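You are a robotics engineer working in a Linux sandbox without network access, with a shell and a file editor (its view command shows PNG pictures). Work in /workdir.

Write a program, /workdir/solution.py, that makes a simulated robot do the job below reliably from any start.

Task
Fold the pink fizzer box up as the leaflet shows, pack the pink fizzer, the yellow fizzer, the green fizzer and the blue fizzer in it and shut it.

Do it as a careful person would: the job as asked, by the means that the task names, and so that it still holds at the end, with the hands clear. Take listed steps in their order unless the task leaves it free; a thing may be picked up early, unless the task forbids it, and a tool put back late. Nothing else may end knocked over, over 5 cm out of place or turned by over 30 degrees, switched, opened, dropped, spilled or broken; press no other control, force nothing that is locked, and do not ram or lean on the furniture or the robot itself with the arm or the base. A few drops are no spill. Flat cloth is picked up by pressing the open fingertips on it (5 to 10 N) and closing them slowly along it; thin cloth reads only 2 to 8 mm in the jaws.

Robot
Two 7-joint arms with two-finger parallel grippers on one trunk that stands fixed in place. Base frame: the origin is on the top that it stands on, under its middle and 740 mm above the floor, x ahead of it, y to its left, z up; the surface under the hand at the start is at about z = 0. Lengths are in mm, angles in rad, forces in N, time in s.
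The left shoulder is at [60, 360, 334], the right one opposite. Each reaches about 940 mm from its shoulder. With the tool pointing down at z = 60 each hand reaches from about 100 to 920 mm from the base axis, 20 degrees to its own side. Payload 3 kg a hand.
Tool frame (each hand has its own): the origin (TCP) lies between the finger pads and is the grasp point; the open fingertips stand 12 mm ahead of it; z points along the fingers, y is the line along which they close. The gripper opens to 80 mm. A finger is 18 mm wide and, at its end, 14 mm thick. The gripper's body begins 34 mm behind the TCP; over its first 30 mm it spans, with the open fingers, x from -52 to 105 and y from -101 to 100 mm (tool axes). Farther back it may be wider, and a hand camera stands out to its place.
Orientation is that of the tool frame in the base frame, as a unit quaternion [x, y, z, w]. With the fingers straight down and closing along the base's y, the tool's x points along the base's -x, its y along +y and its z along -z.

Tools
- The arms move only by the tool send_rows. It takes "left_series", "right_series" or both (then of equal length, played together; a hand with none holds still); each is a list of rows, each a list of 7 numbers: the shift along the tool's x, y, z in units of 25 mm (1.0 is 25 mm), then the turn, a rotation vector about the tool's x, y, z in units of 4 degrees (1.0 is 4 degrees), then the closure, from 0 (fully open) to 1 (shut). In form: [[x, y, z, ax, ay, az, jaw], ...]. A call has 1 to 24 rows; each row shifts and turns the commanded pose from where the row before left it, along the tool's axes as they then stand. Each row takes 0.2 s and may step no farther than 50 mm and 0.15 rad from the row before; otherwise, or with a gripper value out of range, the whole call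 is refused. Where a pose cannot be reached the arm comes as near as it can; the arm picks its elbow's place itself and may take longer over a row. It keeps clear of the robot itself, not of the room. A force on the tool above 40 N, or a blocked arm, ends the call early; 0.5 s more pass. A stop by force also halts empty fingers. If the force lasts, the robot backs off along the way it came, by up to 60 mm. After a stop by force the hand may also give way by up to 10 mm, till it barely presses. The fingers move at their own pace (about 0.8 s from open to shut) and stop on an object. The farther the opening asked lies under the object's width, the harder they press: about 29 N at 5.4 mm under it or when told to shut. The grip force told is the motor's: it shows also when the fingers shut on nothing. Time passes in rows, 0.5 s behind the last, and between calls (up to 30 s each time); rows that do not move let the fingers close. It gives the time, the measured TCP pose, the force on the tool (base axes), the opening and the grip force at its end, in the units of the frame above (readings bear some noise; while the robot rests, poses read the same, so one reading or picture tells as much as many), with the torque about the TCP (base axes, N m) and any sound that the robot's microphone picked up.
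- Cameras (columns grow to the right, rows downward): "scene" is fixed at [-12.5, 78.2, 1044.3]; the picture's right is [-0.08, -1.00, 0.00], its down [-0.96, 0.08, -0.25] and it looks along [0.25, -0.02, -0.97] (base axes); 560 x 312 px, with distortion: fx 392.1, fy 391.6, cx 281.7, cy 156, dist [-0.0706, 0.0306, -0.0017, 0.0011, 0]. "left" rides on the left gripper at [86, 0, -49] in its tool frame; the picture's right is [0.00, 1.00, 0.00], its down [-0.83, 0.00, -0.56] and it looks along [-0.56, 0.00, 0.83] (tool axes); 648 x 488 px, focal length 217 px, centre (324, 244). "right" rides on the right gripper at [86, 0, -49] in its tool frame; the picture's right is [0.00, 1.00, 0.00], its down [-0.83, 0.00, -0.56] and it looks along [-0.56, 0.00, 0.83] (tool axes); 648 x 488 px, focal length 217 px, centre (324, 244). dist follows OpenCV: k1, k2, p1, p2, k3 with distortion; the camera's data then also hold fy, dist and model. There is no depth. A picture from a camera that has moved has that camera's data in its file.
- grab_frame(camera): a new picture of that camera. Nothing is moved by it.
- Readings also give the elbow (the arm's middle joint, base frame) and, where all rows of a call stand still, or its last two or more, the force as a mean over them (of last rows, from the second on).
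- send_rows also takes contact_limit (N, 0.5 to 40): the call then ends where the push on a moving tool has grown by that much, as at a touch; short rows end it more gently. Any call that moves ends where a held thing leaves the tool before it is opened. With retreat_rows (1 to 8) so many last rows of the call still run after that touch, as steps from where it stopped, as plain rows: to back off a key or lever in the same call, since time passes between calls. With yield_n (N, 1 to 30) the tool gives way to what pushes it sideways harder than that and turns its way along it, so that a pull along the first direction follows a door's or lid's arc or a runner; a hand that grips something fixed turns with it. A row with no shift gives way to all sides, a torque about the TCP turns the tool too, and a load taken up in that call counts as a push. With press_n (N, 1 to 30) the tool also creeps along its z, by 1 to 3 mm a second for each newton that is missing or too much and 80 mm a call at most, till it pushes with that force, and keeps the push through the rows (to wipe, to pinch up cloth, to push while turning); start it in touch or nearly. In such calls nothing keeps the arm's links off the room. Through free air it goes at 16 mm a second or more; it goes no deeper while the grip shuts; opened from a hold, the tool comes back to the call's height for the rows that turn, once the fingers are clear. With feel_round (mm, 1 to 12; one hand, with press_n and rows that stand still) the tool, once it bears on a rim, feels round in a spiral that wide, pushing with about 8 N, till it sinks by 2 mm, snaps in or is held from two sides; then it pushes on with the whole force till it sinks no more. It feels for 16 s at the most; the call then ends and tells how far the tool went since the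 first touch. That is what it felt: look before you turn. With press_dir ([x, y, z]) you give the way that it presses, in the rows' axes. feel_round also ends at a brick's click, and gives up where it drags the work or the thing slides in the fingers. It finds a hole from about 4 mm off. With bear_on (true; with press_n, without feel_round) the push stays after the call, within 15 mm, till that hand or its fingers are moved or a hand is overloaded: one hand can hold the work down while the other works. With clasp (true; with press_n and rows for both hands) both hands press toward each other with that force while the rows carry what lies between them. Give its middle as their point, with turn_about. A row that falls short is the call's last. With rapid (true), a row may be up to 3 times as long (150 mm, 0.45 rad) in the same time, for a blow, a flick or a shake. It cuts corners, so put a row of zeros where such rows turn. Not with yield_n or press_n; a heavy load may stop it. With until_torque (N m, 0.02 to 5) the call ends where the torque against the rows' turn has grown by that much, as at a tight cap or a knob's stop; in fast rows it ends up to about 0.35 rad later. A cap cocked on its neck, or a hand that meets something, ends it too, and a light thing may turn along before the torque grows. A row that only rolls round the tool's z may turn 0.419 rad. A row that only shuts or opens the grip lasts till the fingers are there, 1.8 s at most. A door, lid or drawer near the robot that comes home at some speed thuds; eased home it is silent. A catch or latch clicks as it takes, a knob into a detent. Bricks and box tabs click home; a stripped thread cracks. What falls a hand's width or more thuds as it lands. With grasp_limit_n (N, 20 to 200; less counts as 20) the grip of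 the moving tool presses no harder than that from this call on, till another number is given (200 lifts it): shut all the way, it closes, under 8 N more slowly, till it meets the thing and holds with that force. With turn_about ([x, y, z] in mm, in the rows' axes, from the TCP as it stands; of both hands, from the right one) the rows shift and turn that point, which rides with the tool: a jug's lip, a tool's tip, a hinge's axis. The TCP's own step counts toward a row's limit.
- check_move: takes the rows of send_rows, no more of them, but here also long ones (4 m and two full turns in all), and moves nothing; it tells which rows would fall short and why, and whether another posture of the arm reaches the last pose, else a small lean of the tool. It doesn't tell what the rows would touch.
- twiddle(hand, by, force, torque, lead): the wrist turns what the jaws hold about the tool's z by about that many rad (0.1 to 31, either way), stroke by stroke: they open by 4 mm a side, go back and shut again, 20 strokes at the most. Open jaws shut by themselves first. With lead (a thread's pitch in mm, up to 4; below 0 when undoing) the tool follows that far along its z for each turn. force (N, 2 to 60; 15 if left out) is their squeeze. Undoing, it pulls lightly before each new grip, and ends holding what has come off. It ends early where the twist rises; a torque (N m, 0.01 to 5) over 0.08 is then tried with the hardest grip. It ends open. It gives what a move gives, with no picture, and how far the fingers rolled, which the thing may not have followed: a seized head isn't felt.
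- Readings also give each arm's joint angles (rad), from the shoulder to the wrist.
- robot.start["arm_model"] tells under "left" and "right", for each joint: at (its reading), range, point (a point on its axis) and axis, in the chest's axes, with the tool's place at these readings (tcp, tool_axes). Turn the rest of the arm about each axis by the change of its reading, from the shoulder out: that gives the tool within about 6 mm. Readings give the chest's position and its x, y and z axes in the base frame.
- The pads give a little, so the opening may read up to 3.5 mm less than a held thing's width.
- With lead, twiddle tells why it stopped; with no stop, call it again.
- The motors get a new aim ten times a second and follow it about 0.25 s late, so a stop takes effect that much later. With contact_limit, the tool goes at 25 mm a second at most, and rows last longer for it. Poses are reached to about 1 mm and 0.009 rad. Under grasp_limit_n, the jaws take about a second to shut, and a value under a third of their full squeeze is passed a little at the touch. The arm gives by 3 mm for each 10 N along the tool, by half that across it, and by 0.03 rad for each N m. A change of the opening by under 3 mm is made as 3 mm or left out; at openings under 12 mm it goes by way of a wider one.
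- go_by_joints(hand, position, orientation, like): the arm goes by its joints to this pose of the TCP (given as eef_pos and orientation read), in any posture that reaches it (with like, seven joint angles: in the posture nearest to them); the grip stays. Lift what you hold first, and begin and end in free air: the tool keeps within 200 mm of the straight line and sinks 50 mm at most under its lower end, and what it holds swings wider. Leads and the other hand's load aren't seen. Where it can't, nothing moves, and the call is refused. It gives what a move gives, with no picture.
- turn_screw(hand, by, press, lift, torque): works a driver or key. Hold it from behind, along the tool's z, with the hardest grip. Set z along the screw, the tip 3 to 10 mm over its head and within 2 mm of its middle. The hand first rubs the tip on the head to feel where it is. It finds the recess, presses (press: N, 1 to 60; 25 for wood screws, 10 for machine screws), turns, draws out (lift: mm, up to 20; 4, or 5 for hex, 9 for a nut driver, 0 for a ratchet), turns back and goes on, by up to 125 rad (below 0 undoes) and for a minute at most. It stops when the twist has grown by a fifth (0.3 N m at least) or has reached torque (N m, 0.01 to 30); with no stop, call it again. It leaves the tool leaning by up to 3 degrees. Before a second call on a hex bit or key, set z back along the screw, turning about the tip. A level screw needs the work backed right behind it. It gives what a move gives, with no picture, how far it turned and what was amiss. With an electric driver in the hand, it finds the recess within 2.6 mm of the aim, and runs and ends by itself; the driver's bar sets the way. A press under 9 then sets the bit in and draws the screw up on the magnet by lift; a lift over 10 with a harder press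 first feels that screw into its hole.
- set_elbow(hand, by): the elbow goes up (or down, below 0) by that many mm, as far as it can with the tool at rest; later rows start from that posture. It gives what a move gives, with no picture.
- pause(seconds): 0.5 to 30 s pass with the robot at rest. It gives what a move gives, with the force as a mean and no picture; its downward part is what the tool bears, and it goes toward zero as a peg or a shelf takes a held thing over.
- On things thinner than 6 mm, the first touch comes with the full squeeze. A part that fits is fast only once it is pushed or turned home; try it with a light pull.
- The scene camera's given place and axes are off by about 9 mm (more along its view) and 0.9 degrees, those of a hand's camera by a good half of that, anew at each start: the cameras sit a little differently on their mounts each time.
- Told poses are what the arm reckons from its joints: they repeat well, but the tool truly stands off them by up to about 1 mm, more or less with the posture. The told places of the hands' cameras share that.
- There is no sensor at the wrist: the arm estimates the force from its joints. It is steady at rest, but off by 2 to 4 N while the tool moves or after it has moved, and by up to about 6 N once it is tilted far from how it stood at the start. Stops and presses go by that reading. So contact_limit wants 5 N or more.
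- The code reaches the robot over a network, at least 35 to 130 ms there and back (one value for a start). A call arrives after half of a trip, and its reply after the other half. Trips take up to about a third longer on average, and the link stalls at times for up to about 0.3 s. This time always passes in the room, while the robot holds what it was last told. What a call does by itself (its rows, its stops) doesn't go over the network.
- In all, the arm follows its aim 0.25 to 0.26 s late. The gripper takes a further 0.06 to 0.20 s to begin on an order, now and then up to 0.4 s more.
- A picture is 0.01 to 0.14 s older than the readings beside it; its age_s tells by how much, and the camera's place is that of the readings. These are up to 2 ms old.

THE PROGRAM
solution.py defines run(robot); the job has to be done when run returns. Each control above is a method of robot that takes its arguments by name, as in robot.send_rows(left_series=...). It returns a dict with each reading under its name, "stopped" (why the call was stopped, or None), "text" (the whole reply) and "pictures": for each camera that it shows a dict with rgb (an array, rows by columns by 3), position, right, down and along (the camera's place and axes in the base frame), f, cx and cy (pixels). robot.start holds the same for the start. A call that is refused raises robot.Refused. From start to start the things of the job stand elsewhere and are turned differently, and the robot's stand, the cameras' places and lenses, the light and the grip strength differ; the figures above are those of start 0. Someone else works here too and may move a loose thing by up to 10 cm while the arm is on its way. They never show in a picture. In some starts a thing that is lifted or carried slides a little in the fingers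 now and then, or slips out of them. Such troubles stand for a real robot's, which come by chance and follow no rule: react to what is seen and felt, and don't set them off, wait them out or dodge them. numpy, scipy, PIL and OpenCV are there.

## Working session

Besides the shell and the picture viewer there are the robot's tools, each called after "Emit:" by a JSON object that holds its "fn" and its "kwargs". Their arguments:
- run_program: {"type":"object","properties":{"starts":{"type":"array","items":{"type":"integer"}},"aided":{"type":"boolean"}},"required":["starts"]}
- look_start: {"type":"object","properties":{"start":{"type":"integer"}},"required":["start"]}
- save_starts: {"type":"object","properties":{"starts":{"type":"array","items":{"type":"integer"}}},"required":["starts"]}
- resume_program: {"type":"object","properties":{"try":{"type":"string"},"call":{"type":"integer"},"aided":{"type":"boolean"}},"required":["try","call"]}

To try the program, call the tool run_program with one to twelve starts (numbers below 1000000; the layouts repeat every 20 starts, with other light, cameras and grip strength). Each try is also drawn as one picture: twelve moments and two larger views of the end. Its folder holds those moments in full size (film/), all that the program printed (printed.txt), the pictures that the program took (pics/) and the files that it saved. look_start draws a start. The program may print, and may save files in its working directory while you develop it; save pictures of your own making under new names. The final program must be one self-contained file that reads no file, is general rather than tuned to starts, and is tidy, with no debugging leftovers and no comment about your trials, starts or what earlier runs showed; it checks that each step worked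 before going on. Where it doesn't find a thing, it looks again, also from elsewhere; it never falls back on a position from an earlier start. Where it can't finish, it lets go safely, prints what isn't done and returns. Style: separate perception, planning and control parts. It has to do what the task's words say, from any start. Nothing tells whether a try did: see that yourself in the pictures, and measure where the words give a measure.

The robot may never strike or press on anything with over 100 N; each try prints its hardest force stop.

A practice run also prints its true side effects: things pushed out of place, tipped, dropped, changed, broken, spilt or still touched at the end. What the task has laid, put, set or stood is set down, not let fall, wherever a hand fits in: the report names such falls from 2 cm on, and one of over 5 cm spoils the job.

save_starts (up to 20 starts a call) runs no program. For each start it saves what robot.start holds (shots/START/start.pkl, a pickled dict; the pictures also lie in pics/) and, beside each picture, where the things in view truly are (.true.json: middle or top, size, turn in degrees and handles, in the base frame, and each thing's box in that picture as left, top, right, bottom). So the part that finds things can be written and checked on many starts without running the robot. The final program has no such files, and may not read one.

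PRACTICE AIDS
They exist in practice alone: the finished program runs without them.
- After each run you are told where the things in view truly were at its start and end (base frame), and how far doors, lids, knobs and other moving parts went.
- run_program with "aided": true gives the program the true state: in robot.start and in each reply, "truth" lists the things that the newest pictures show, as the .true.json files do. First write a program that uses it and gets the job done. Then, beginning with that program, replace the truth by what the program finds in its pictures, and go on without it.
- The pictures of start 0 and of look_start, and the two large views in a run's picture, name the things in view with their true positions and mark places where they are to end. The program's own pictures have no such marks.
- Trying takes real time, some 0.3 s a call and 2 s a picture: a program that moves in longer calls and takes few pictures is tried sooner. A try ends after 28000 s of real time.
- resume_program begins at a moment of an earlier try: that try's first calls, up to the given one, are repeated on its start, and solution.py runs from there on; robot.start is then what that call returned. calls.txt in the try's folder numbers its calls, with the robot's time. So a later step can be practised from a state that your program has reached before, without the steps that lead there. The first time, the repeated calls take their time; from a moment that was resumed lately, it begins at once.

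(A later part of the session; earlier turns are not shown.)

```bash
cd /workdir && cat src/10_geometry.py
```

```text
"""Fold the pink fizzer box, pack the four fizzers in it and shut it.

Lengths are in mm, forces in N and angles in degrees; only joint angles are in rad.
The parts of this file: geometry, perception, planning, control, the steps and the job.
"""
import itertools
import re
from collections import Counter
from contextlib import suppress
from dataclasses import dataclass, field, replace
from functools import partial

import cv2
import numpy as np
from scipy import ndimage
from scipy.optimize import least_squares
from scipy.spatial import cKDTree
from scipy.spatial.transform import Rotation

# ======================================================================================
# Geometry: poses, the robot's arms and the box's blank
# ======================================================================================

HANDS = ("left", "right")
OTHER = {"left": "right", "right": "left"}
OWN_SIDE = {"left": 1, "right": -1}
UP = np.array([0.0, 0.0, 1.0])
TIP = 12.0          # how far the fingertips stand ahead of the TCP
FINGER = 14.0       # a fingertip's thickness
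WIDE = 80.0         # the gripper's full opening


def cosd(angle):
    return np.cos(np.radians(angle))


def sind(angle):
    return np.sin(np.radians(angle))


def wrap(angle):
    return (angle + 180) % 360 - 180


def heading(azimuth):
    return np.array([cosd(azimuth), sind(azimuth), 0.0])


def turn(axis, angle):
    return cv2.Rodrigues(np.radians(angle) * np.asarray(axis, float))[0]


class Pose:
    """A frame. As an aim for a hand it may also name the gripper's opening."""

    def __init__(self, p=(0, 0, 0), R=np.eye(3), width=None):
        self.p, self.R, self.width = np.array(p, float), R, width

    def __matmul__(self, other):
        return Pose(self.apply(other.p), self.R @ other.R, other.width)

    def apply(self, points):
        return np.asarray(points, float) @ self.R.T + self.p

    def inverse(self):
        return Pose(-self.R.T @ self.p, self.R.T)

    def moved(self, x=0.0, y=0.0, z=0.0):
        return Pose(self.p + (x, y, z), self.R, self.width)

    def raised_to(self, z):
        return self.moved(z=max(0.0, z - self.p[2]))

    def opened(self, width):
        return Pose(self.p, self.R, width)


def spin_between(start, goal):
    """The rotation vector, in rad, that turns one pose's axes into another's."""
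    return Rotation.from_matrix(goal.R @ start.R.T).as_rotvec()


def on_table(x, y, yaw):
    return Pose((x, y, 0), turn(UP, yaw))


def apart(places, place):
    """How far places (x, y, yaw) of the box are from one, a degree counting as 3 mm."""
    shift = np.asarray(places, float) - place
    return np.hypot(np.hypot(shift[..., 0], shift[..., 1]), 3 * wrap(shift[..., 2]))


def tool_at(point, camera=0.0, pitch=0.0, roll=0.0, width=None, touch=(0, 0, TIP)):
    """The pose that puts the tool's point `touch` at `point`, fingers down.

    The camera stands toward the azimuth `camera`; the hand leans toward its camera by
    `pitch` and toward the tool's +y by `roll`.
    """
    R = (turn(UP, camera - 180) @ turn((0, 1, 0), -pitch) @ turn((1, 0, 0), -roll)
         @ np.diag([-1.0, 1.0, -1.0]))
    return Pose(np.asarray(point, float) - R @ touch, R, width)


def _beads(link, start, end, radius, count):
    return [(link, centre, radius) for centre in np.linspace(start, end, count)]


class Arm:
    """Kinematics of one arm, and its shape as a string of spheres."""

    UPPER, FORE, ELBOW, WRIST, REACH = 316.0, 384.0, 82.5, 88.0, 207.0
    OFFSETS = np.array([(0, 0, 0), (0, 0, 0), (0, 0, UPPER), (ELBOW, 0, 0),
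                        (-ELBOW, 0, FORE), (0, 0, 0), (-WRIST, 0, REACH)])
    LINKS = (_beads(0, (0, -72, 0), (0, 72, 0), 66, 3)
             + _beads(2, (0, 0, -245), (0, 0, -80), 60, 4)
             + _beads(3, (0, -55, 0), (0, 55, 0), 60, 3)
             + _beads(4, (0, 0, -300), (0, 0, -220), 60, 3)
             + _beads(4, (0, 40, -180), (0, 40, -180), 48, 1)
             + _beads(4, (0, 75, -130), (0, 85, -60), 34, 3)
             + _beads(4, (0, 50, 0), (0, 80, 0), 52, 2)
             + _beads(5, (0, 0, 0), (-40, 0, 0), 50, 2)
             + _beads(5, (-88, 0, -36), (-88, 0, 64), 46, 4))
    HAND = (_beads(6, (0, -62, -122), (0, -62, -122), 34, 1)
            + _beads(6, (0, -72, -60), (0, 72, -60), 31, 7)
            + _beads(6, (0, -78, -80), (0, 78, -80), 26, 7)
            + _beads(6, (-38, 0, -52), (-38, 0, -72), 22, 2)
            + _beads(6, (93, 0, -60), (93, 0, -60), 22, 1)
            + _beads(6, (45, 0, -82), (70, 0, -72), 10, 3)
            + _beads(6, (0, -47, -10), (0, 47, -10), 14, 2))
    RADII = np.array([radius for _, _, radius in LINKS + HAND])

    def __init__(self, hand, start):
        model = start["arm_model"][hand]
        self.shoulder = np.add(start["chest position"], model["point"][0])
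        self.limits = np.array(model["range"], float)
        self.mirror = -OWN_SIDE[hand]
        self.signs = np.array([self.mirror, 1] * 3 + [self.mirror], float)
        self.beads = [np.reshape([centre for i, centre, _ in self.LINKS + self.HAND if i == link], (-1, 3))
                      * (1, self.mirror, 1) for link in range(7)]

    def margin(self, postures):
        """How far each posture stays from the nearest joint limit."""
        return np.minimum(postures - self.limits[:, 0], self.limits[:, 1] - postures).min(-1)

    @staticmethod
    def slack(postures):
        """How much further the elbow may bend before the robot swings it round."""
        return 2.8 - postures[..., 3]

    def frames(self, postures):
        """The origin and the axes of each link; the last origin is the TCP."""
        q = np.asarray(postures, float) * self.signs
        cos, sin = np.cos(q)[..., None], np.sin(q)[..., None]
        origin, R, frames = self.shoulder, np.zeros((*q.shape[:-1], 3, 3)) + np.eye(3), []
        for i, offset in enumerate(self.OFFSETS):
            origin, c, s = origin + R @ offset, cos[..., i, :], sin[..., i, :]
            x, y, z = np.moveaxis(R, -1, 0)
            R = np.stack((c * x - s * z, y, s * x + c * z) if i % 2 else
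                         (c * x + s * y, c * y - s * x, z), -1)
            frames.append((origin, R))
        return frames

    def spheres(self, postures):
        """The centres of the arm's spheres for each posture."""
        return np.concatenate([origin[..., None, :] + beads @ np.swapaxes(R, -1, -2)
                               for beads, (origin, R) in zip(self.beads, self.frames(postures))], -2)

    def follow(self, postures, shift, spin=np.zeros(3)):
        """The postures after the tool has shifted and turned, with the least joint motion."""
        count = 2 + int(max(np.abs(shift).max() / 50, np.abs(spin).max() / 0.25))
        frames = self.frames(postures)
        start, start_R = frames[-1]
        for part in np.r_[1:count + 1, count] / count:
            origins = np.stack([origin for origin, _ in frames], -2)
            axes = np.stack([R[..., 2 - i % 2] for i, (_, R) in enumerate(frames)], -2)
            tcp, R = frames[-1]
            jacobian = np.concatenate([np.cross(axes, tcp[:, None] - origins) / 1000, axes], -1)
            goal_R = Rotation.from_rotvec(part * spin).as_matrix() @ start_R
            error = np.c_[(start + part * shift - tcp) / 1000, np.cross(R, goal_R, axis=1).sum(2) / 2]
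            weights = np.linalg.solve(np.swapaxes(jacobian, 1, 2) @ jacobian + 1e-4 * np.eye(6),
                                      error[..., None])
            postures = postures + (jacobian @ weights)[..., 0] * self.signs
            frames = self.frames(postures)
        return postures

    def postures(self, pose, samples=120):
        """All postures that reach a pose, sampled along the last joint's range."""
        q7 = np.linspace(*self.limits[6], samples) * self.signs[6]
        tool = pose.R[:, 2]
        aside = np.outer(np.cos(q7), pose.R[:, 0]) - np.outer(np.sin(q7), pose.R[:, 1])
        axis6 = np.cross(tool, aside)
        wrist = pose.p - self.REACH * tool + self.WRIST * aside - self.shoulder
        span = np.linalg.norm(wrist, axis=1)
        ray = wrist / span[:, None]
        upper, fore = np.hypot(self.ELBOW, (self.UPPER, self.FORE))
        kinks = np.arctan2(self.ELBOW, (self.UPPER, self.FORE))

        def between(a, b, axis):
            return np.arctan2((np.cross(a, b) * axis).sum(1), (a * b).sum(1))

        found = []
        with np.errstate(invalid="ignore"):
            q4 = kinks.sum() + np.arccos((span**2 - upper**2 - fore**2) / (2 * upper * fore))
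            bend = q4 - np.arctan2(self.ELBOW + fore * np.sin(q4 - kinks[1]),
                                   self.UPPER + fore * np.cos(q4 - kinks[1]))
            along, across = ray @ tool, -(ray * aside).sum(1)
            for wrist_sign, shoulder_sign in itertools.product((1, -1), repeat=2):
                q6 = np.arctan2(across, along) + wrist_sign * np.arccos(
                    np.cos(bend) / np.hypot(along, across))
                q6 = (q6 + 1.5) % (2 * np.pi) - 1.5
                axis5 = np.outer(np.cos(q6), tool) - np.sin(q6)[:, None] * aside
                axis4 = np.cross(ray, axis5) / np.sin(bend)[:, None]
                axis3 = (np.cos(q4)[:, None] * axis5
                         - np.sin(q4)[:, None] * np.cross(axis4, axis5))
                q2 = shoulder_sign * np.arccos(axis3[:, 2])
                q1 = np.arctan2(shoulder_sign * axis3[:, 1], shoulder_sign * axis3[:, 0])
                axis2 = np.c_[-np.sin(q1), np.cos(q1), 0 * q1]
                found.append(np.c_[q1, q2, between(axis2, axis4, axis3), q4,
                                   between(axis4, axis6, axis5), q6, q7] * self.signs)
            found = np.vstack(found)
            return found[self.margin(found) > 0]


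def ring(centre, radius, step=20):
    return np.array([centre + radius * heading(azimuth) for azimuth in range(0, 360, step)])


# Surface points of the camera mast (its foot, its bar and its pole) and of the arms' columns.
TRUNK = np.vstack([ring((0, 0, z), 46) for z in (0, 20, 40)]
                  + [list(itertools.product(range(-120, 81, 10), (-23, 0, 23), (88, 105)))]
                  + [ring((15 - 0.2 * z, 0, z), 20) for z in range(105, 700, 20)]
                  + [ring((x, 360 * side, z), radius) for side in (1, -1) for x, z, radius in
                     [(40, 0, 100)] + [(60, z, 80 if z < 90 else 90) for z in range(0, 220, 30)]])

CARD = 3.0          # the card's thickness
HEIGHT = 46.0       # the folded box's height
COLOURS = ("pink", "yellow", "green", "blue")
FIZZER_RADIUS, FIZZER_HEIGHT = 22.0, 17.0
LEAFLET = 420.0, 193.0, 265.0


@dataclass(frozen=True)
class Panel:
    """A panel of the flat blank: x runs across it, y from the base toward the lid."""

    parent: str
    crease: tuple       # a point of the crease that joins it to its parent
    azimuth: float      # the way in which it reaches out from that crease
    outline: np.ndarray

    @property
    def frame(self):
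        """On the table under the crease, with x along the flat panel."""
        return on_table(*self.crease, self.azimuth)

    @property
    def length(self):
        return ((self.outline - self.crease) @ heading(self.azimuth)[:2]).max()


def _blank():
    def across(half):
        return np.array(half + [(-x, y) for x, y in half[::-1]], float)

    panels = {
        "base": Panel("", (0, 0), 0, across([(81.5, -74), (81.5, 74)])),
        "front wall": Panel("base", (0, -74), -90, across([(82, -117), (82, -74)])),
        "wall top": Panel("front wall", (0, -117), -90, across([(79, -124), (79, -117)])),
        "inner wall": Panel("wall top", (0, -124), -90, across([(78, -167), (78, -124)])),
        "back wall": Panel("base", (0, 74), 90, across([(82, 74), (82, 117)])),
        "lid": Panel("back wall", (0, 117), 90, across([(77, 117), (77, 255)])),
        "lid flap": Panel("lid", (0, 255), 90, across([(73.5, 255), (61, 291)])),
    }
    for word, sign in (("right", 1), ("left", -1)):
        side, outward = f"{word} side", 90 - 90 * sign
        for name, parent, crease, azimuth, outline in (
            ("side", "base", (81.5, 0), outward,
             [(81.5, -71), (125, -71), (125, 71), (81.5, 71)]),
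            ("front ear", side, (103, -70.7), -90,
             [(84, -128), (114, -128), (123, -109), (123, -70.7), (84, -70.7)]),
            ("back ear", side, (103, 70.7), 90,
             [(84, 70.7), (123, 70.7), (123, 102), (114, 121), (84, 121)]),
            ("lid wing", "lid", (77, 198), outward,
             [(77, 120), (96, 133), (112.5, 160), (112.5, 237), (77, 250)]),
        ):
            panels[f"{word} {name}"] = Panel(parent, (sign * crease[0], crease[1]), azimuth,
                                             (np.array(outline, float) * (sign, 1))[::sign])
    return panels


BLANK = _blank()
CREASES = tuple(name for name, panel in BLANK.items() if panel.parent)


@dataclass(frozen=True)
class Box:
    """Where the box's base lies, and how far each crease is folded."""

    x: float
    y: float
    yaw: float
    folds: dict = field(default_factory=lambda: dict.fromkeys(CREASES, 0.0))

    @property
    def frame(self):
        return on_table(self.x, self.y, self.yaw)

    @property
    def place(self):
        return np.array([self.x, self.y, self.yaw])

    def placed(self, place):
        return Box(*place, self.folds)

    def slid(self, shift):
        """The box after a shift (x, y, yaw) in its own frame."""
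        return self.placed((*self.frame.apply((*shift[:2], 0))[:2], self.yaw + shift[2]))

    def folded(self, folds):
        return replace(self, folds={**self.folds, **folds})

    def holds(self, point):
        return bool((abs(self.frame.inverse().apply(point)[:2]) < BLANK["base"].outline.max(0)).all())

    def placements(self):
        """For each panel, the map from the flat blank to the base frame."""
        placed = {"base": self.frame}
        for name in CREASES:
            panel = BLANK[name]
            pivot = np.array([*panel.crease, CARD / 2])
            R = turn(heading(panel.azimuth - 90), self.folds[name])
            placed[name] = placed[panel.parent] @ Pose(pivot - R @ pivot, R)
        return placed

    def edge_points(self, spacing):
        """Points all along the panels' edges, in the base frame."""
        points = []
        for name, placement in self.placements().items():
            corners = np.pad(BLANK[name].outline, ((0, 0), (0, 1)), constant_values=CARD / 2)
            for a, b in zip(corners, np.roll(corners, -1, 0)):
                count = int(np.linalg.norm(b - a) / spacing) + 1
                points.append(placement.apply(np.linspace(a, b, count, endpoint=False)))
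        return np.vstack(points)
```

```bash
cd /workdir && cat src/60_job.py dev/shim.py dev/f0.py dev/tail.py
```

```text
# ======================================================================================
# The job
# ======================================================================================

RAISE_LID = [RaiseWall("back wall", word) for word in HANDS]
SHUT = [Shut(word) for word in HANDS]
# The stages in the leaflet's order. Within a stage, a group comes after the groups before it.
FOLDING = {
    "the sides are not folded up":
        [[FoldAgainstStop(f"{word} side", f"{OTHER[word]} side", (148, 81, 72), (320, -195, 178))
          for word in HANDS]],
    "the ears are not turned in": [FoldEar.choices()],
    "the front wall is not latched":
        [[RaiseWall("front wall", word) for word in HANDS], [RollFront(word) for word in HANDS]],
    "the lid's wings and flap are not folded":
        [[FoldAgainstStop(f"{word} lid wing", f"{OTHER[word]} lid wing", (161, 88, 87), (322, 0, 175))
          for word in HANDS] + [FoldAgainstStop("lid flap", "front wall", (96, 62, 40), (345, -60, 190))]],
}
MOST_TRIES, MOST_MOVES = 7, 40


class Job:
    def __init__(self, robot):
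        self.drive, self.planner, self.eyes = Drive(robot), Planner(robot.start), Eyes()
        self.tries, self.set_down, self.false_alarm = Counter(), set(), False

    def travel(self, goals):
        """Takes the arms through free air to `goals`, by another route where one is refused."""
        barred = []
        for _ in range(8):
            moves, gap = self.planner.route(self.drive.postures(), goals, barred)
            if gap < -8:
                self.climb(dict.fromkeys(HANDS, 30.0))
                barred = []
                continue
            try:
                for hand, pose, posture in moves:
                    self.drive.by_joints(hand, pose, posture)
                return
            except Halted:
                barred.append(pose)
        raise Trouble("there is no clear way for the arms")

    def climb(self, rises):
        shifts = self.planner.way_up(self.drive.postures(), rises)
        paths = {hand: [self.drive.aims[hand].moved(*shifts[hand]).opened(WIDE)] for hand in HANDS}
        try:
            self.drive.move(paths, step=30)
        except Halted:
            for hand in HANDS:
                with suppress(Halted):
                    self.drive.move({hand: paths[hand]}, step=30)

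    def let_go(self):
        """Opens the fingers wherever they may be pinching the card."""
        aims = self.drive.aims
        with suppress(Halted):
            self.drive.move({hand: [aim.opened(max(aim.width, 30))] for hand, aim in aims.items()})

    def rise(self):
        """Takes the hands straight up out of the box, then apart to the travel height."""
        aims = self.drive.aims
        if min(aim.p[2] for aim in aims.values()) < 70:
            with suppress(Halted):
                self.drive.move({hand: [aims[hand].raised_to(75)] for hand in HANDS}, step=25)
        for _ in range(3):
            rises = {hand: max(0, TRAVEL_HEIGHT - aims[hand].p[2]) for hand in HANDS}
            if max(rises.values()) > 15:
                self.climb(rises)

    def views_from(self, poses):
        self.travel({hand: (pose, self.planner.easy_posture(hand, pose)) for hand, pose in poses.items()})
        return [self.eyes.view(hand, self.drive.picture(hand)) for hand in HANDS]

    def survey(self):
        """Looks the table over from several sides, and from farther out if something is missing."""
        with suppress(Halted):
            self.drive.move({hand: [self.drive.aims[hand].raised_to(350)] for hand in HANDS})
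        views = [view for poses in SURVEY for view in self.views_from(poses)]
        for poses in (WATCH, ASIDE, AWAY):
            views += self.views_from(poses)
            if self.eyes.survey(views):
                self.planner.set_obstacles(self.eyes.obstacles)
                return
        raise Trouble("the flat box, the leaflet and the four fizzers were not all found")

    def look(self, expected, fizzers):
        """Finds the box again, and the fizzers if asked; from elsewhere too where that isn't sure."""
        self.rise()
        views = []
        for poses in [WATCH] + SURVEY:
            views += self.views_from(poses)
            box, sureness = self.eyes.find_box(views, expected)
            seen(box, sureness)  # DEV
            if sureness > (0.65 if poses is SURVEY[-1] else 0.88):
                self.eyes.move_box(box)
                if not fizzers or self.eyes.find_fizzers(views):
                    self.planner.set_obstacles(self.eyes.obstacles)
                    return
        raise Trouble("the box or a fizzer was not found again")

    def attempt(self, step):
        """Brings the hands to a step, plays it unless the box has been moved, and looks at what came of it."""
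        box, roles = self.eyes.box, step.roles(self.eyes.box)
        cast, expected, alarm = self.planner.cast(box.frame, roles), box, False
        log('==', step.title, step.way[-1] if hasattr(step, 'way') else '', *[c.hand[0] + mn(c.manner) for c in cast])  # DEV
        try:
            self.travel(goals_of(cast))
            hands = [Hand(self.drive, course.hand, box.frame @ role.frame, course.manner)
                     for course, role in zip(cast, roles)]
            together({hand: [role.keys[0].raised_to(90)] for hand, role in zip(hands, roles)}, step=25)
            jq(self)  # DEV
            if isinstance(step, Pack):
                self.set_down.discard(step.colour)
            elif not self.false_alarm:
                alarm = not self.eyes.box_has_stayed([self.eyes.view(hand.name, self.drive.picture(hand.name))
                                                      for hand in hands])
            if not alarm:
                expected = step.outcome(box)
                step.play(box, *hands)
            if isinstance(step, Pack):
                self.set_down.add(step.colour)
        except Trouble as trouble:
            print(f"While {step.title}: {trouble}")
            log('   TROUBLE', str(trouble)[:60])  # DEV
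            if re.search("out of reach|blocked|no clear way", str(trouble)):
                self.planner.failed += [course for course in cast[:len(roles)]
                                        if f"{OTHER[course.hand]} hand" not in str(trouble)]
            self.let_go()
        self.look(expected, isinstance(step, Pack) or step in RAISE_LID)
        self.false_alarm = alarm and apart(box.place, self.eyes.box.place) < 6

    def work_off(self, due_steps):
        """Does steps, sliding the box to where there is room for them, until none is due."""
        for _ in range(MOST_MOVES):
            steps = due_steps()
            if not steps:
                return
            step = plan_move(self.planner, self.eyes.box, steps, (Drag, Shove))
            self.tries[step.title] += step in steps
            if self.tries[step.title] > MOST_TRIES:
                break
            self.attempt(step)
        raise Trouble(f"{step.title} did not work")

    def first_due(self, groups):
        due = [[step for step in group if step.due(self.eyes.box, self.tries[step.title])] for group in groups]
        return next(filter(None, due), [])

    def due_packing(self):
        """A fizzer in the box comes first if it is in the way or was not set down there."""
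        inside = [colour for colour in COLOURS if self.eyes.box.holds(self.eyes.fizzers[colour])]
        for colour in inside:
            if colour not in self.set_down or colour in Pack.misplaced(self.eyes):
                steps = Pack.choices(self.eyes, self.planner, colour)
                if steps and self.tries[steps[0].title] < MOST_TRIES - 2:
                    return steps
        for colour in COLOURS:
            if colour not in inside:
                steps = Pack.choices(self.eyes, self.planner, colour)
                if not steps:
                    raise Trouble(f"no hand gets at the {colour} fizzer")
                return steps
        return []


def run(robot):
    job = Job(robot)
    stages = {lack: partial(job.first_due, groups) for lack, groups in FOLDING.items()}
    stages["the fizzers are not all packed"] = lambda: job.first_due([RAISE_LID]) or job.due_packing()
    stages["the lid is not shut"] = partial(job.first_due, [RAISE_LID, SHUT])
    try:
        resume(job, stages)  # DEV
        job.survey()
        for lack in list(stages):
            job.work_off(stages[lack])
            del stages[lack]
        print("The box is folded, packed and shut.")
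    except Trouble as trouble:
        job.let_go()
        job.rise()
        print(f"Stopped, because {trouble}. Not done: {'; '.join(stages)}.")
        log('GIVE UP', trouble)  # DEV
# ---------------------------------------------------------------- development only
import pickle, time, traceback
np.set_printoptions(precision=1,suppress=True,linewidth=200)
LOG=open('log.txt','w')
def log(*a): print(*a,file=LOG,flush=True)
SH={'left side':'Ls','right side':'Rs','left front ear':'LFe','right front ear':'RFe','left back ear':'LBe','right back ear':'RBe','front wall':'fw','wall top':'wt','inner wall':'iw','back wall':'bw','lid':'lid','left lid wing':'Lw','right lid wing':'Rw','lid flap':'fl'}
CALLS=[]; NC=[0]; TRUTH={}; LOOKS=[]; SHOWN={}
def note(r):
    for t in r.get('truth',[]): TRUTH[t['name']]=t
def true_box():
    t=TRUTH['pink fizzer box']
    return Box(*t['centre'][:2],t['yaw'],{n:TRUTH.get('pink fizzer box '+n,{}).get('now',90. if 'ear' in n and TRUTH.get('pink fizzer box front wall',{}).get('now',0)>80 else 0.) for n in CREASES})
def true_obstacles(T):
    P=[np.array([(730,y,z) for y in range(-700,700,25) for z in range(0,600,25)],float)]
    for n,t in T.items():
        if n.startswith('pink fizzer box') or 'size' not in t: continue
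        a,b,h=t['size']; F=on_table(*t['centre'][:2],t['yaw']); h=t['foot_top_z'][1]
        X,Y=[v.ravel() for v in np.meshgrid(np.linspace(-a/2,a/2,int(a/15)+2),np.linspace(-b/2,b/2,41 if h>200 else int(b/15)+2))]
        P.append(F.apply(np.c_[X,Y,h*(1-abs(Y)/(b/2)) if h>200 else h+0*X]))
    c=(576,-122) if T.get('fizzer tray',{'centre':[0,0]})['centre'][1]>480 else (605,-370)
    P+=[np.array(ring((*c,z),r)) for r,z in((105,10),(80,35),(45,50))]
    return np.vstack(P)
def st(tag,*hands,pt=(0,0,12),full=False):
    b=true_box() if 'pink fizzer box' in TRUTH else Box(0,0,0); t=TRUTH.get('pink fizzer box',dict(centre=(0,0,0),yaw=0,tilt=0)); now={SH[n]:round(v) for n,v in b.folds.items()}; now['box']='%d,%d,%d/%d/%d'%(*t['centre'],t['yaw'],t['tilt'])
    o=['%s=%s'%(k,v) for k,v in now.items() if (SHOWN.get(k)!=v if k=='box' else abs(SHOWN.get(k,0)-v)>1)]; SHOWN.update({k:now[k] for k in now if '%s=%s'%(k,now[k]) in o})
    log(tag,*['%s%s w%.0f F%s'%(h.name[0],h.pose.apply(pt if h is hands[0] else (0,0,12)),h.pose.width,h.force.round().astype(int)) for h in hands],*o)
_call=Drive._call
def call(s,control,**kw):
    NC[0]+=1
    try: _call(s,control,**kw)
    except Halted as e: log('   HALT n=%d'%NC[0],str(e)[:90]); raise
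    finally:
        note(s.reading); CALLS.append((('rows' if 'left_series' in kw or 'right_series' in kw else 'other'),kw,s.postures(),{h:(s.pose(h).p,s.pose(h).R) for h in HANDS}))
        for l in s.reading.get('text','').split('\n'):
            if not l.startswith(('left_','right_','chest','time_s','left joints','right joints','stops so','stopped in')): log('   !',l.replace(' out of reach, approached as far as the arm can','')[:130])
Drive._call=call
def picture(s,c):
    NC[0]+=1; r=s.robot.grab_frame(camera=c); note(r); p=r['pictures'][c]
    pickle.dump(dict(hand=c,tag=TAG[0],pic={k:(cv2.imencode('.png',v)[1] if k=='rgb' else v) for k,v in p.items()},truth=dict(TRUTH),seen=[t['name'] for t in r.get('truth',[])],
        reading={k:v for k,v in s.reading.items() if k not in('pictures','truth','text','arm_model')}),SHOTS); SHOTS.flush()
    return p
TAG=['']; SHOTS=open('shots.pkl','wb')
Drive.picture=picture
class TrueEyes:
    def __init__(s,start): note(start)
    def look(s,drive):
        TAG[0]='look'
        pics={c:{k:v for k,v in drive.picture(c).items() if k!='rgb'} for c in HANDS}
        LOOKS.append(dict(pics=pics,truth=dict(TRUTH),reading={k:v for k,v in drive.reading.items() if k not in('pictures','truth','text')})); pickle.dump(LOOKS,open('looks.pkl','wb'))
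        s.obstacles=true_obstacles(TRUTH); st('look t=%.0f n=%d'%(drive.reading['time_s'],NC[0]),full=True)
        s.fizzers={c:np.array(TRUTH[c+' fizzer']['centre']) for c in COLOURS}; t=TRUTH['fizzer tray']
        s.tray_rim=on_table(*t['centre'][:2],t['yaw']).apply([p for a in range(-78,79,6) for b in(-78,78) for p in((a,b,11),(b,a,11))])
        return true_box()
    def spot(s,drive,hand,c):
        TAG[0]='spot '+c; drive.picture(hand); return np.array(TRUTH[c+' fizzer']['centre'])
def fz():
    F=true_box().frame.inverse(); log('   fizzers',*['%s%s/%d'%(c[0],F.apply(TRUTH[c+' fizzer']['centre']).round().astype(int),TRUTH[c+' fizzer']['tilt']) for c in COLOURS])
if 'Eyes' not in globals(): Eyes=TrueEyes
def jq(job):
    q=job.drive.postures(); A=job.planner.arms; S={h:A[h].spheres(q[h]) for h in HANDS}
    log('   gap %.0f'%arm_gaps(*S.values()),*['%s m%.2f room %.0f'%(h[0],A[h].margin(q[h]),job.planner.clearance(S[h])) for h in HANDS])
def mn(m):
    y=m.R[:,1]; return 'abcd'[round(np.degrees(np.arctan2(-y[0],y[1]))/90)%4]+('' if m.R[2,2]>.99 else '+-'[int(m.R[2,0]>0)])
def seen(b,sure):
    o='seen n=%d %.2f (%d,%d,%d)'%(NC[0],sure,b.x,b.y,b.yaw%360)
    new={SH[n]:round(v) for n,v in b.folds.items() if abs(v-LAST.get(SH[n],0))>2.5}; LAST.update(new); o+=''.join(' %s=%d'%i for i in new.items())
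    if TRUTH:
        T=true_box(); o+=' | err %s'%wrap(b.place-T.place)+''.join(' %s%+d'%(SH[n],b.folds[n]-T.folds[n]) for n in CREASES if abs(b.folds[n]-T.folds[n])>(5 if n!='wall top' else 13))
    log(o)
LAST={}; STATE=None; STATES={}
_look,_survey=Job.look,Job.survey
def save(j):
    e=j.eyes; STATES[NC[0]]=dict(n=NC[0],mounts={h:(m.p,m.R) for h,m in e.mounts.items()},box=(*e.box.place,e.box.folds),tray_rim=e.tray_rim,fixed=e.fixed.astype(np.float32),fizzers=dict(e.fizzers),set_down=set(j.set_down),left=len(j.stages),truth=dict(TRUTH))
    pickle.dump(STATES,open('states.pkl','wb'))
def look(j,x,f):
    TAG[0]='look'; _look(j,x,f); TAG[0]='hover'; save(j)
    if f: log('   fizzers',*['%s%s'%(c[0],j.eyes.box.frame.inverse().apply(j.eyes.fizzers[c])[:2].round().astype(int)) for c in COLOURS])
def survey(j):
    if STATE: return
    TAG[0]='survey'; _survey(j); TAG[0]='hover'; seen(j.eyes.box,1); save(j)
Job.look,Job.survey=look,survey
def restore(j,S):
    e=j.eyes; e.mounts={h:Pose(*m) for h,m in S['mounts'].items()}; e.box=Box(*S['box']); e.tray_rim,e.fixed,e.fizzers,j.set_down=S['tray_rim'],S['fixed'],dict(S['fizzers']),S['set_down']
    j.planner.set_obstacles(e.obstacles)
def resume(j,stages):
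    j.stages=stages
    if STATE:
        restore(j,STATE); NC[0]=STATE['n']
        if 'truth' in j.drive.reading: TRUTH.update(STATE['truth'])
        for k in list(stages)[:-STATE['left']]: del stages[k]
    note(j.drive.reading)
_run=run
def run(robot):
    try: _run(robot)
    except Exception: log(''.join(traceback.format_exc().splitlines(True)[-5:]))
    pickle.dump(CALLS,open('calls.pkl','wb'))
```

```bash
cd /workdir && cat src/20_perception.py
```

```text
# ======================================================================================
# Perception: the box, the fizzers and what stands around them, from the hands' cameras
# ======================================================================================

PINK = np.float32([0.58, -1.0, 0.42])       # weighs a tint so that both grey and wood give zero
WARM = np.float32([1.0, 0.0, -1.0])


def blurred(image, sigma):
    return cv2.GaussianBlur(image.astype(np.float32), (0, 0), sigma)


def disc(radius):
    return cv2.getStructuringElement(cv2.MORPH_ELLIPSE, (2 * radius + 1,) * 2)


def mount_from(error):
    """A camera's true frame within its told one, from a shift and a rotation vector."""
    return Pose(error[:3], turn(error[3:], 1.0))


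class View:
    """A picture, sorted into the table's wood, the box's card and other things."""

    def __init__(self, hand, picture, mount):
        self.hand, self.focus, self.centre = hand, picture["f"], np.array([picture["cx"], picture["cy"]])
        self.told = Pose(picture["position"], np.transpose([picture[axis] for axis in ("right", "down", "along")]))
        self.camera = self.told @ mount
        self.rgb = blurred(picture["rgb"], 0.6)
        tint = self.rgb / (self.rgb.mean(2, keepdims=True) + 6)
        pink, warm = blurred(tint @ PINK, 1.2), blurred(tint @ WARM, 1.2)
        wood = (abs(pink) < 0.1) & (warm > 0.27)
        card = (pink >= 0.1) & (pink < 0.75) & (warm > 0.05)
        self.other = cv2.dilate(cv2.erode(np.uint8(~wood & ~card), disc(3)), disc(6))
        cast, warmth = np.median(np.r_[pink[wood], 0]), np.median(np.r_[warm[wood], 0.5])
        self.wood = np.float32((abs(pink - cast) < 0.075) & (warm > 0.7 * warmth))
        self.pink, self.warm = np.float32(tint @ PINK - cast), warm

    def project(self, points):
        local = self.camera.inverse().apply(points)
        return local[..., :2] / np.maximum(local[..., 2:], 5) * self.focus + self.centre

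    def sample(self, image, grid, outside=0.0):
        """What an image of this view holds at a grid of points."""
        return cv2.remap(image, self.project(grid).astype(np.float32), None, cv2.INTER_LINEAR,
                         borderValue=(outside,) * 3)


def _faces():
    """Each face of each panel: the panel's index, six corners, the normal, and its shade when upright."""
    faces = []
    for index, panel in enumerate(BLANK.values()):
        low, high = (np.pad(panel.outline, ((0, 0), (0, 1)), constant_values=z) for z in (0, CARD))
        hinges = [panel] + [other for other in BLANK.values() if BLANK.get(other.parent) is panel]
        sides = [(low, -UP, 105), (high, UP, 125)]
        for i in range(len(low)):
            normal = np.cross(low[i] - low[i - 1], UP)
            creased = any(abs(hinge.frame.inverse().apply(low[[i - 1, i]])[:, 0]).max() < 1 for hinge in hinges)
            sides.append((np.array([low[i - 1], low[i], high[i], high[i - 1]]),
                          normal / np.linalg.norm(normal), 100 if creased else 25))
        faces += [(index, np.pad(corners, ((0, 6 - len(corners)), (0, 0)), "edge"), normal, pink)
                  for corners, normal, pink in sides]
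    return [np.array(column) for column in zip(*faces)]


class Patch:
    """The part of a view around the box, to be compared with drawings of the box."""

    PANELS, CORNERS, NORMALS, SHADES = _faces()

    def __init__(self, view, boxes, grain):
        """`grain` is the size in mm that a pixel should at least have on the box."""
        points = np.vstack([shape.edge_points(60) for box in boxes for shape in (box, Box(*box.place))])
        pixels, size = view.project(points), view.pink.shape[::-1]
        self.low = (pixels.min(0) - 30).clip(0, np.subtract(size, 40)).astype(int)
        high = (pixels.max(0) + 30).clip(self.low + 40, size).astype(int)
        zoom = min(1, np.linalg.norm(points - view.camera.p, axis=1).min() / view.focus / grain)
        self.view, self.size = view, np.rint((high - self.low) * zoom).astype(int)
        self.zoom = self.size / (high - self.low)
        pink, other = (cv2.resize(np.float32(image[self.low[1]:high[1], self.low[0]:high[0]]), self.size,
                                  interpolation=cv2.INTER_AREA) for image in (view.pink, view.other))
        self.known = other < 0.5
        level = np.median(np.r_[pink[self.known & (pink > 0.14)], 0.25])
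        self.pink = blurred((pink / level).clip(-0.3, 1.5), 0.6)

    @classmethod
    def faces(cls, box):
        """The corners, normals and shades of the box's faces, the lowest first."""
        placements = box.placements().values()
        R = np.array([placement.R for placement in placements])[cls.PANELS]
        corners = (cls.CORNERS @ np.swapaxes(R, 1, 2)
                   + np.array([placement.p for placement in placements])[cls.PANELS, None])
        normals = (R @ cls.NORMALS[..., None])[..., 0]
        shades = cls.SHADES - (cls.SHADES - 100).clip(0) * normals[:, 2] ** 2
        order = np.argsort(corners[..., 2].max(1))
        return corners[order], normals[order], shades[order]

    def drawing(self, faces):
        corners, normals, shades = faces
        facing = ((self.view.camera.p - corners[:, 0]) * normals).sum(1) > 0
        pixels = (self.view.project(corners[facing]) - self.low + 0.5) * 3 * self.zoom - 0.5
        canvas = np.zeros(3 * self.size[::-1], np.uint8)
        for polygon, shade in zip(np.rint(16 * pixels).astype(np.int32), shades[facing]):
            cv2.fillConvexPoly(canvas, polygon, shade, shift=4)
        return blurred(cv2.blur(canvas, (3, 3))[1::3, 1::3], 1.0) / 100

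    def misfit(self, faces):
        """Edges count in full, whole areas less: their shade depends on the light."""
        difference = (self.drawing(faces) - self.pink) * self.known
        return (difference - 0.65 * cv2.blur(difference, (11, 11)))[self.known]


def misfit(patches, box):
    faces = Patch.faces(box)
    return np.concatenate([patch.misfit(faces) for patch in patches])


def descend(residuals, values, steps, rounds):
    """Gauss-Newton descent with differences over these steps."""
    errors = residuals(values)
    for sign in (-1) ** np.arange(rounds):
        slopes = np.array([sign * (residuals(values + sign * step) - errors) for step in np.diag(steps)])
        move = -steps * np.linalg.solve(slopes @ slopes.T + 0.01 * np.eye(len(steps)), slopes @ errors)
        trials = [(values + part * move, residuals(values + part * move)) for part in (0.5, 1, 2, 4)]
        values, errors = min([(values, errors)] + trials, key=lambda trial: trial[1] @ trial[1])
    return values


def calibrate(views, box):
    """The blank's place and the cameras' mounts that best explain views from several sides."""
    spread, points, sights = np.array([3.0] * 3 + [0.35] * 3), box.edge_points(20), []
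    for view in views:
        def unlike(error):
            view.camera = view.told @ mount_from(error)
            return np.r_[misfit([patch], box), np.float32(0.1 * error / spread)]

        error = 0 * spread
        for grain in (5, 1.5):
            patch = Patch(view, [box], grain)
            error = descend(unlike, error, 0.3 * grain * spread * (1, 1, 2, 1, 1, 2), 5)
        unlike(error)
        seen = points[view.sample(view.other, points[None], 1)[0] == 0]
        sights.append((view, box.frame.inverse().apply(seen), view.project(seen)))

    def mounts(values):
        return dict(zip(HANDS, map(mount_from, values[3:].reshape(2, 6) * spread)))

    def offsets(values):
        for view in views:
            view.camera = view.told @ mounts(values)[view.hand]
        return np.concatenate([values[3:]] + [(view.project(on_table(*values[:3]).apply(seen)) - pixels).ravel()
                                              for view, seen, pixels in sights])

    values = least_squares(offsets, np.r_[box.place, np.zeros(12)]).x
    offsets(values)
    return box.placed(values[:3]), mounts(values)


class Ground:
    """Maps of the table seen from above, with x along their first axis."""

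    LOW, HIGH = np.array([-100, -750]), np.array([900, 850])

    def __init__(self, cell):
        self.cell = cell
        self.grid = np.dstack(np.meshgrid(*map(np.arange, self.LOW, self.HIGH, (cell, cell)), 0.0, indexing="ij"))

    def wood(self, views, height=0.0):
        """Where some view sees the bare table through a cell at this height."""
        return np.max([view.sample(view.wood, self.grid + height * UP) for view in views], 0)

    def match(self, layers, yaws, bias=0.0):
        """The place at which a pattern scores best, and that score.

        Each layer is a map and the pattern's points that are to lie on its high values.
        """
        rows, columns = self.grid.shape[:2]
        reach, best = 320 // self.cell, (-np.inf, None)
        layers = [(np.pad(np.float32(image), reach), np.array(points)) for image, points in layers]
        for yaw in yaws:
            score = sum(image[i:i + rows, j:j + columns] for image, points in layers for i, j in
                        np.rint(points[:, :2] @ turn(UP, -yaw)[:2, :2] / self.cell).astype(int) + reach)
            score = score / sum(len(points) for _, points in layers) + bias
            if score.max() > best[0]:
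                best = score.max(), (*self.grid.reshape(-1, 3)[score.argmax(), :2], yaw)
        return best[::-1]


def search_box(views, box, yaws):
    """The box at the place where its panels lie on pink, with wood all around."""
    ground, points = Ground(8), []
    for name, placement in box.placed((0, 0, 0)).placements().items():
        corners = np.pad(BLANK[name].outline, ((0, 0), (0, 1)))
        rim = np.vstack([corners, (corners + np.roll(corners, 1, 0)) / 2])
        points.append(placement.apply(0.8 * rim + 0.2 * corners.mean(0)))
    points, edges = np.vstack(points), box.placed((0, 0, 0)).edge_points(10)
    around = ring(points.mean(0), 300, 8)
    nearest = edges[cKDTree(edges[:, :2]).query(around[:, :2])[1]]
    around = nearest + 20 * (around - nearest) / np.linalg.norm((around - nearest)[:, :2], axis=1)[:, None]
    levels, layers = np.rint(points[:, 2] / 14) * 14, [(2 * ground.wood(views) - 1, around)]
    votes = [np.dstack([(view.pink / 0.08).clip(0, 2) - 1, np.ones_like(view.pink)]) * (view.other == 0)[..., None]
             for view in views]
    for level in np.unique(levels):
        total = sum(view.sample(np.float32(vote), ground.grid + level * UP) for view, vote in zip(views, votes))
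        layers.append(((total[..., 0] + 0.02) / (total[..., 1] + 0.1), points[levels == level]))
    return box.placed(ground.match(layers, yaws)[0])


class Fit:
    """Fits the box's place and folds to some views. What they don't show stays as in a guess."""

    STEPS = np.array([0.6, 0.6, 0.25] + [{"back wall": 0.3, "lid": 0.3, "front wall": 0.6}.get(name, 1.2)
                                         for name in CREASES])

    def __init__(self, patches, guess):
        self.patches, self.guess = patches, np.r_[guess.place, [guess.folds[name] for name in CREASES]]
        self.values = self.guess

    @staticmethod
    def box_of(values):
        return Box(*values[:3], dict(zip(CREASES, values[3:])))

    @property
    def box(self):
        return self.box_of(self.values)

    def residuals(self, values):
        change = (values - self.guess)[3:]
        doubt = 0.25 * change / (1 + (change / 12) ** 2) ** 0.4
        return np.r_[misfit(self.patches, self.box_of(values)), np.float32(doubt),
                     np.float32(np.minimum(values[3:], 0))]

    def cost(self, values):
        return np.square(self.residuals(values)).sum()

    def settle(self, grain):
        folds = self.values[3:]
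        self.values = np.r_[descend(lambda place: self.residuals(np.r_[place, folds]), self.values[:3],
                                    grain * self.STEPS[:3], 4), folds]

    def refine(self, grain, rounds):
        self.values = descend(self.residuals, self.values, grain * self.STEPS, rounds)

    def sweep(self):
        """Tries each crease over its whole range, with the next panel following or not."""
        for i, name in enumerate(CREASES, 3):
            alone = np.eye(len(self.values))[i]
            onward = [0] * 3 + [BLANK[other].parent == name and BLANK[other].azimuth == BLANK[name].azimuth
                                for other in CREASES]
            self.values = min([self.values] + [self.values + (angle - self.values[i]) * way
                                               for way in np.unique([alone, alone - onward], axis=0)
                                               for angle in range(0, 113, 8)], key=self.cost)


def settled(views, guesses):
    """Rough fits of the guesses' places, the best first."""
    patches = [Patch(view, guesses, 3.5) for view in views]
    fits = [Fit(patches, guess) for guess in guesses]
    for fit in fits:
        fit.settle(6)
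    return sorted(fits, key=lambda fit: fit.cost(fit.values))


def fit_box(views, guesses):
    """The box that matches the views best, starting from the most promising guesses."""
    fits, fine = settled(views, guesses), [Patch(view, guesses, 1.2) for view in views]
    rivals = [fit for fit in fits if abs(fit.values - fits[0].values).max() > 10
              and fit.cost(fit.values) < 2 * fits[0].cost(fits[0].values)]
    fits = fits[:1] + rivals[:2]
    for fit in fits:
        for _ in range(2):
            fit.refine(3.5, 3)
            fit.sweep()
        fit.patches = fine
        fit.refine(1.5, 4)
    best = min(fits, key=lambda fit: fit.cost(fit.values))
    changed = abs(best.values - best.guess) > np.r_[0, 0, 0, 2 * Fit.STEPS[3:]]
    return Fit.box_of(np.where(changed, best.values, best.guess))


def agreement(views, box):
    """The share of the box's outline along which the views show pink inside and none outside."""
    confirmed = []
    for view in views:
        patch = Patch(view, [box], 2.0)
        inside = np.uint8(patch.drawing(Patch.faces(box)) > 0.5)
        outline = cv2.morphologyEx(cv2.morphologyEx(inside, cv2.MORPH_CLOSE, disc(3)), cv2.MORPH_GRADIENT, disc(1))
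        edge = (cv2.dilate(patch.pink, disc(3)) > 0.55) & (cv2.erode(patch.pink, disc(3)) < 0.45)
        confirmed += list(edge[(outline > 0) & patch.known])
    return sum(confirmed) / (len(confirmed) + 20)


TINTS = {"pink": (0.24, 0.28), "yellow": (-0.14, 0.48), "green": (-0.22, -0.05), "blue": (-0.03, -0.4)}


def find_fizzer(views, colour, grid, room):
    """The point of a grid where a round top of this colour stands out most, and by how much."""
    scores = []
    for view in views:
        unlike = ((view.pink - TINTS[colour][0]) / 0.11) ** 2 + ((view.warm - TINTS[colour][1]) / 0.27) ** 2
        likeness, light = (view.sample(np.float32(image), grid, np.nan)
                           for image in (1 / (1 + unlike**2), view.rgb.mean(2) + 6))
        top, cell = np.log(light * (0.2 + likeness)), grid[1, 0, 0] - grid[0, 0, 0]

        def around(image, radius):
            return np.array([np.roll(image, shift, (0, 1))
                             for shift in np.rint(ring(0, radius / cell)[:, :2]).astype(int)])

        rim = np.nan_to_num(around(top, FIZZER_RADIUS - 3) - around(top, FIZZER_RADIUS + 2))
        filled = np.nan_to_num(around(likeness, 13)).mean(0)
        scores.append(np.tanh(rim / 0.15).mean(0) * (filled / 0.7).clip(0, 1) + 0.1 * rim.clip(-1, 1).mean(0))
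    score = blurred(np.max(scores, 0), 0.7) * room
    return grid.reshape(-1, 3)[score.argmax()], score.max()


def find_tray(views, near):
    """Points of the tray's rim, or none."""
    ground = Ground(4)
    edge = np.array([point for a in np.linspace(-0.8, 0.8, 23) for b in (-1, 1) for point in ((a, b, 0), (b, a, 0))])
    wood = ground.wood(views, 9)
    place, score = ground.match([(1 - wood, 76 * edge[::3]), (wood, 85 * edge[::3])], range(0, 90, 3),
                                -1.0 * (np.linalg.norm(ground.grid - near, axis=2) > 160))
    return on_table(*place).apply(78 * edge + 11 * UP) if score > 0.8 else None


def find_leaflet(views):
    """Surface points of the leaflet, which stands like a tent beyond the box."""
    length, depth, height = LEAFLET
    ground = Ground(5)
    wood = ground.wood(views)
    paper = np.max([view.sample(view.rgb.mean(2) / view.rgb.mean() * view.other, ground.grid + 30 * UP)
                    for view in views], 0).clip(0, 1.2)

    def outline(outward):
        return ([(-outward, y) for y in np.linspace(10 - length / 2, length / 2 - 10, 12)]
                + [(x, side * (length / 2 + outward)) for x in range(10, 100, 20) for side in (1, -1)])

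    place, score = ground.match([(wood, outline(6)), (1 - wood, outline(-6)), (paper, outline(-11)[:12])],
                                range(-60, 61, 2))
    points = [(x * depth, y * length, height * (1 - abs(2 * x - 1)))
              for x in np.linspace(0, 1, 41) for y in np.linspace(-0.51, 0.51, 30)]
    return on_table(*place).apply(points) if score > 0.8 else None


def find_clutter(views, known):
    """Surface points of the wall behind the table, and of what lies on it beside the known things."""
    ground = Ground(6)
    wood = cv2.morphologyEx(np.uint8(ground.wood(views) > 0.5), cv2.MORPH_OPEN, disc(2))
    labels = ndimage.label(wood)[0]
    wood = np.uint8(labels == 1 + np.bincount(labels.ravel())[1:].argmax())
    table = cv2.erode(cv2.fillConvexPoly(0 * wood, cv2.convexHull(cv2.findNonZero(wood)), 1), disc(3))
    new = cKDTree(known[:, :2]).query(ground.grid[..., :2])[0] > 14
    taken = np.uint8(table & (1 - wood) & ndimage.binary_erosion(~ndimage.binary_fill_holes(~new))
                     & (ground.grid[..., 0] > 170))
    depth = ndimage.distance_transform_edt(cv2.morphologyEx(taken, cv2.MORPH_OPEN, disc(2))) * ground.cell
    heaps = (ground.grid + np.minimum(10 + depth, 60)[..., None] * UP)[depth > 0]
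    far = np.percentile((ground.grid[..., 0] * wood).max(0)[wood.any(0)], 75)
    return np.vstack([heaps, list(itertools.product([far], range(-700, 800, 25), range(0, 600, 25)))])


class Eyes:
    """What is known of the things on the table."""

    def __init__(self):
        self.mounts = dict.fromkeys(HANDS, Pose())
        self.box = self.tray_rim = self.fixed = None
        self.fizzers = {}

    @property
    def obstacles(self):
        return np.vstack([self.fixed, self.tray_rim]
                         + [ring(centre, FIZZER_RADIUS) for colour, centre in self.fizzers.items()
                            if not self.box.holds(centre)])

    def view(self, hand, picture):
        return View(hand, picture, self.mounts[hand])

    def survey(self, views):
        """Finds the flat blank, the cameras' mounts and all else. Tells whether that worked."""
        guesses = [search_box(views, Box(0, 0, 0), range(yaw, yaw + 180, 4)) for yaw in (90, 270)]
        box = settled(views, guesses)[0].box
        if agreement(views, box) < 0.4:
            return False
        self.box, self.mounts = calibrate(views, box)
        self.fixed = find_leaflet(views)
        if self.fixed is None or agreement(views, self.box) < 0.8 or not self.find_fizzers(views):
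            return False
        self.fixed = np.vstack([self.fixed, find_clutter(views, np.vstack([self.obstacles, self.box.edge_points(6)]))])
        return True

    def find_box(self, views, expected):
        """The box, which may be as expected, as it was or elsewhere, and how sure that is."""
        guesses = [expected, self.box]
        guesses += [search_box(views, box, box.yaw + np.arange(-72, 73, 4)) for box in guesses]
        box = fit_box(views, guesses)
        return box, agreement(views, box)

    def box_has_stayed(self, views):
        box = settled(views, [self.box])[0].box
        log('   stayed', box.place - self.box.place, '%.2f' % agreement(views, box))  # DEV
        return apart(box.place, self.box.place) < 10 and agreement(views, box) > 0.6

    def sight(self, views, colour):
        """The fizzer's centre if the views show it, on this side of the leaflet and the clutter."""
        grid = Ground(2).grid[80:380, 150:750] + (CARD + FIZZER_HEIGHT) * UP
        room = cKDTree(self.fixed[:, :2]).query(grid[..., :2], distance_upper_bound=15)[0] > 15
        top, score = find_fizzer(views, colour, grid, np.logical_and.accumulate(room))
        if score < 0.9: log('   sight', colour, top, '%.2f' % score)  # DEV
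        return top - FIZZER_HEIGHT / 2 * UP if score > 0.75 else None

    def find_fizzers(self, views):
        """Notes the fizzers and the tray where the views show them. Tells whether all are known."""
        seen = {colour: self.sight(views, colour) for colour in COLOURS}
        self.fizzers.update({colour: centre for colour, centre in seen.items() if centre is not None})
        waiting = [centre for centre in self.fizzers.values() if not self.box.holds(centre)]
        rim = find_tray(views, np.median(waiting, 0)) if waiting else None
        self.tray_rim = self.tray_rim if rim is None else rim
        return len(self.fizzers) == len(COLOURS) and self.tray_rim is not None

    def move_box(self, box):
        """Takes the box to be there now, with all that was in it."""
        for colour, centre in self.fizzers.items():
            if self.box.holds(centre):
                self.fizzers[colour] = (box.frame @ self.box.frame.inverse()).apply(centre)
        self.box = box
```

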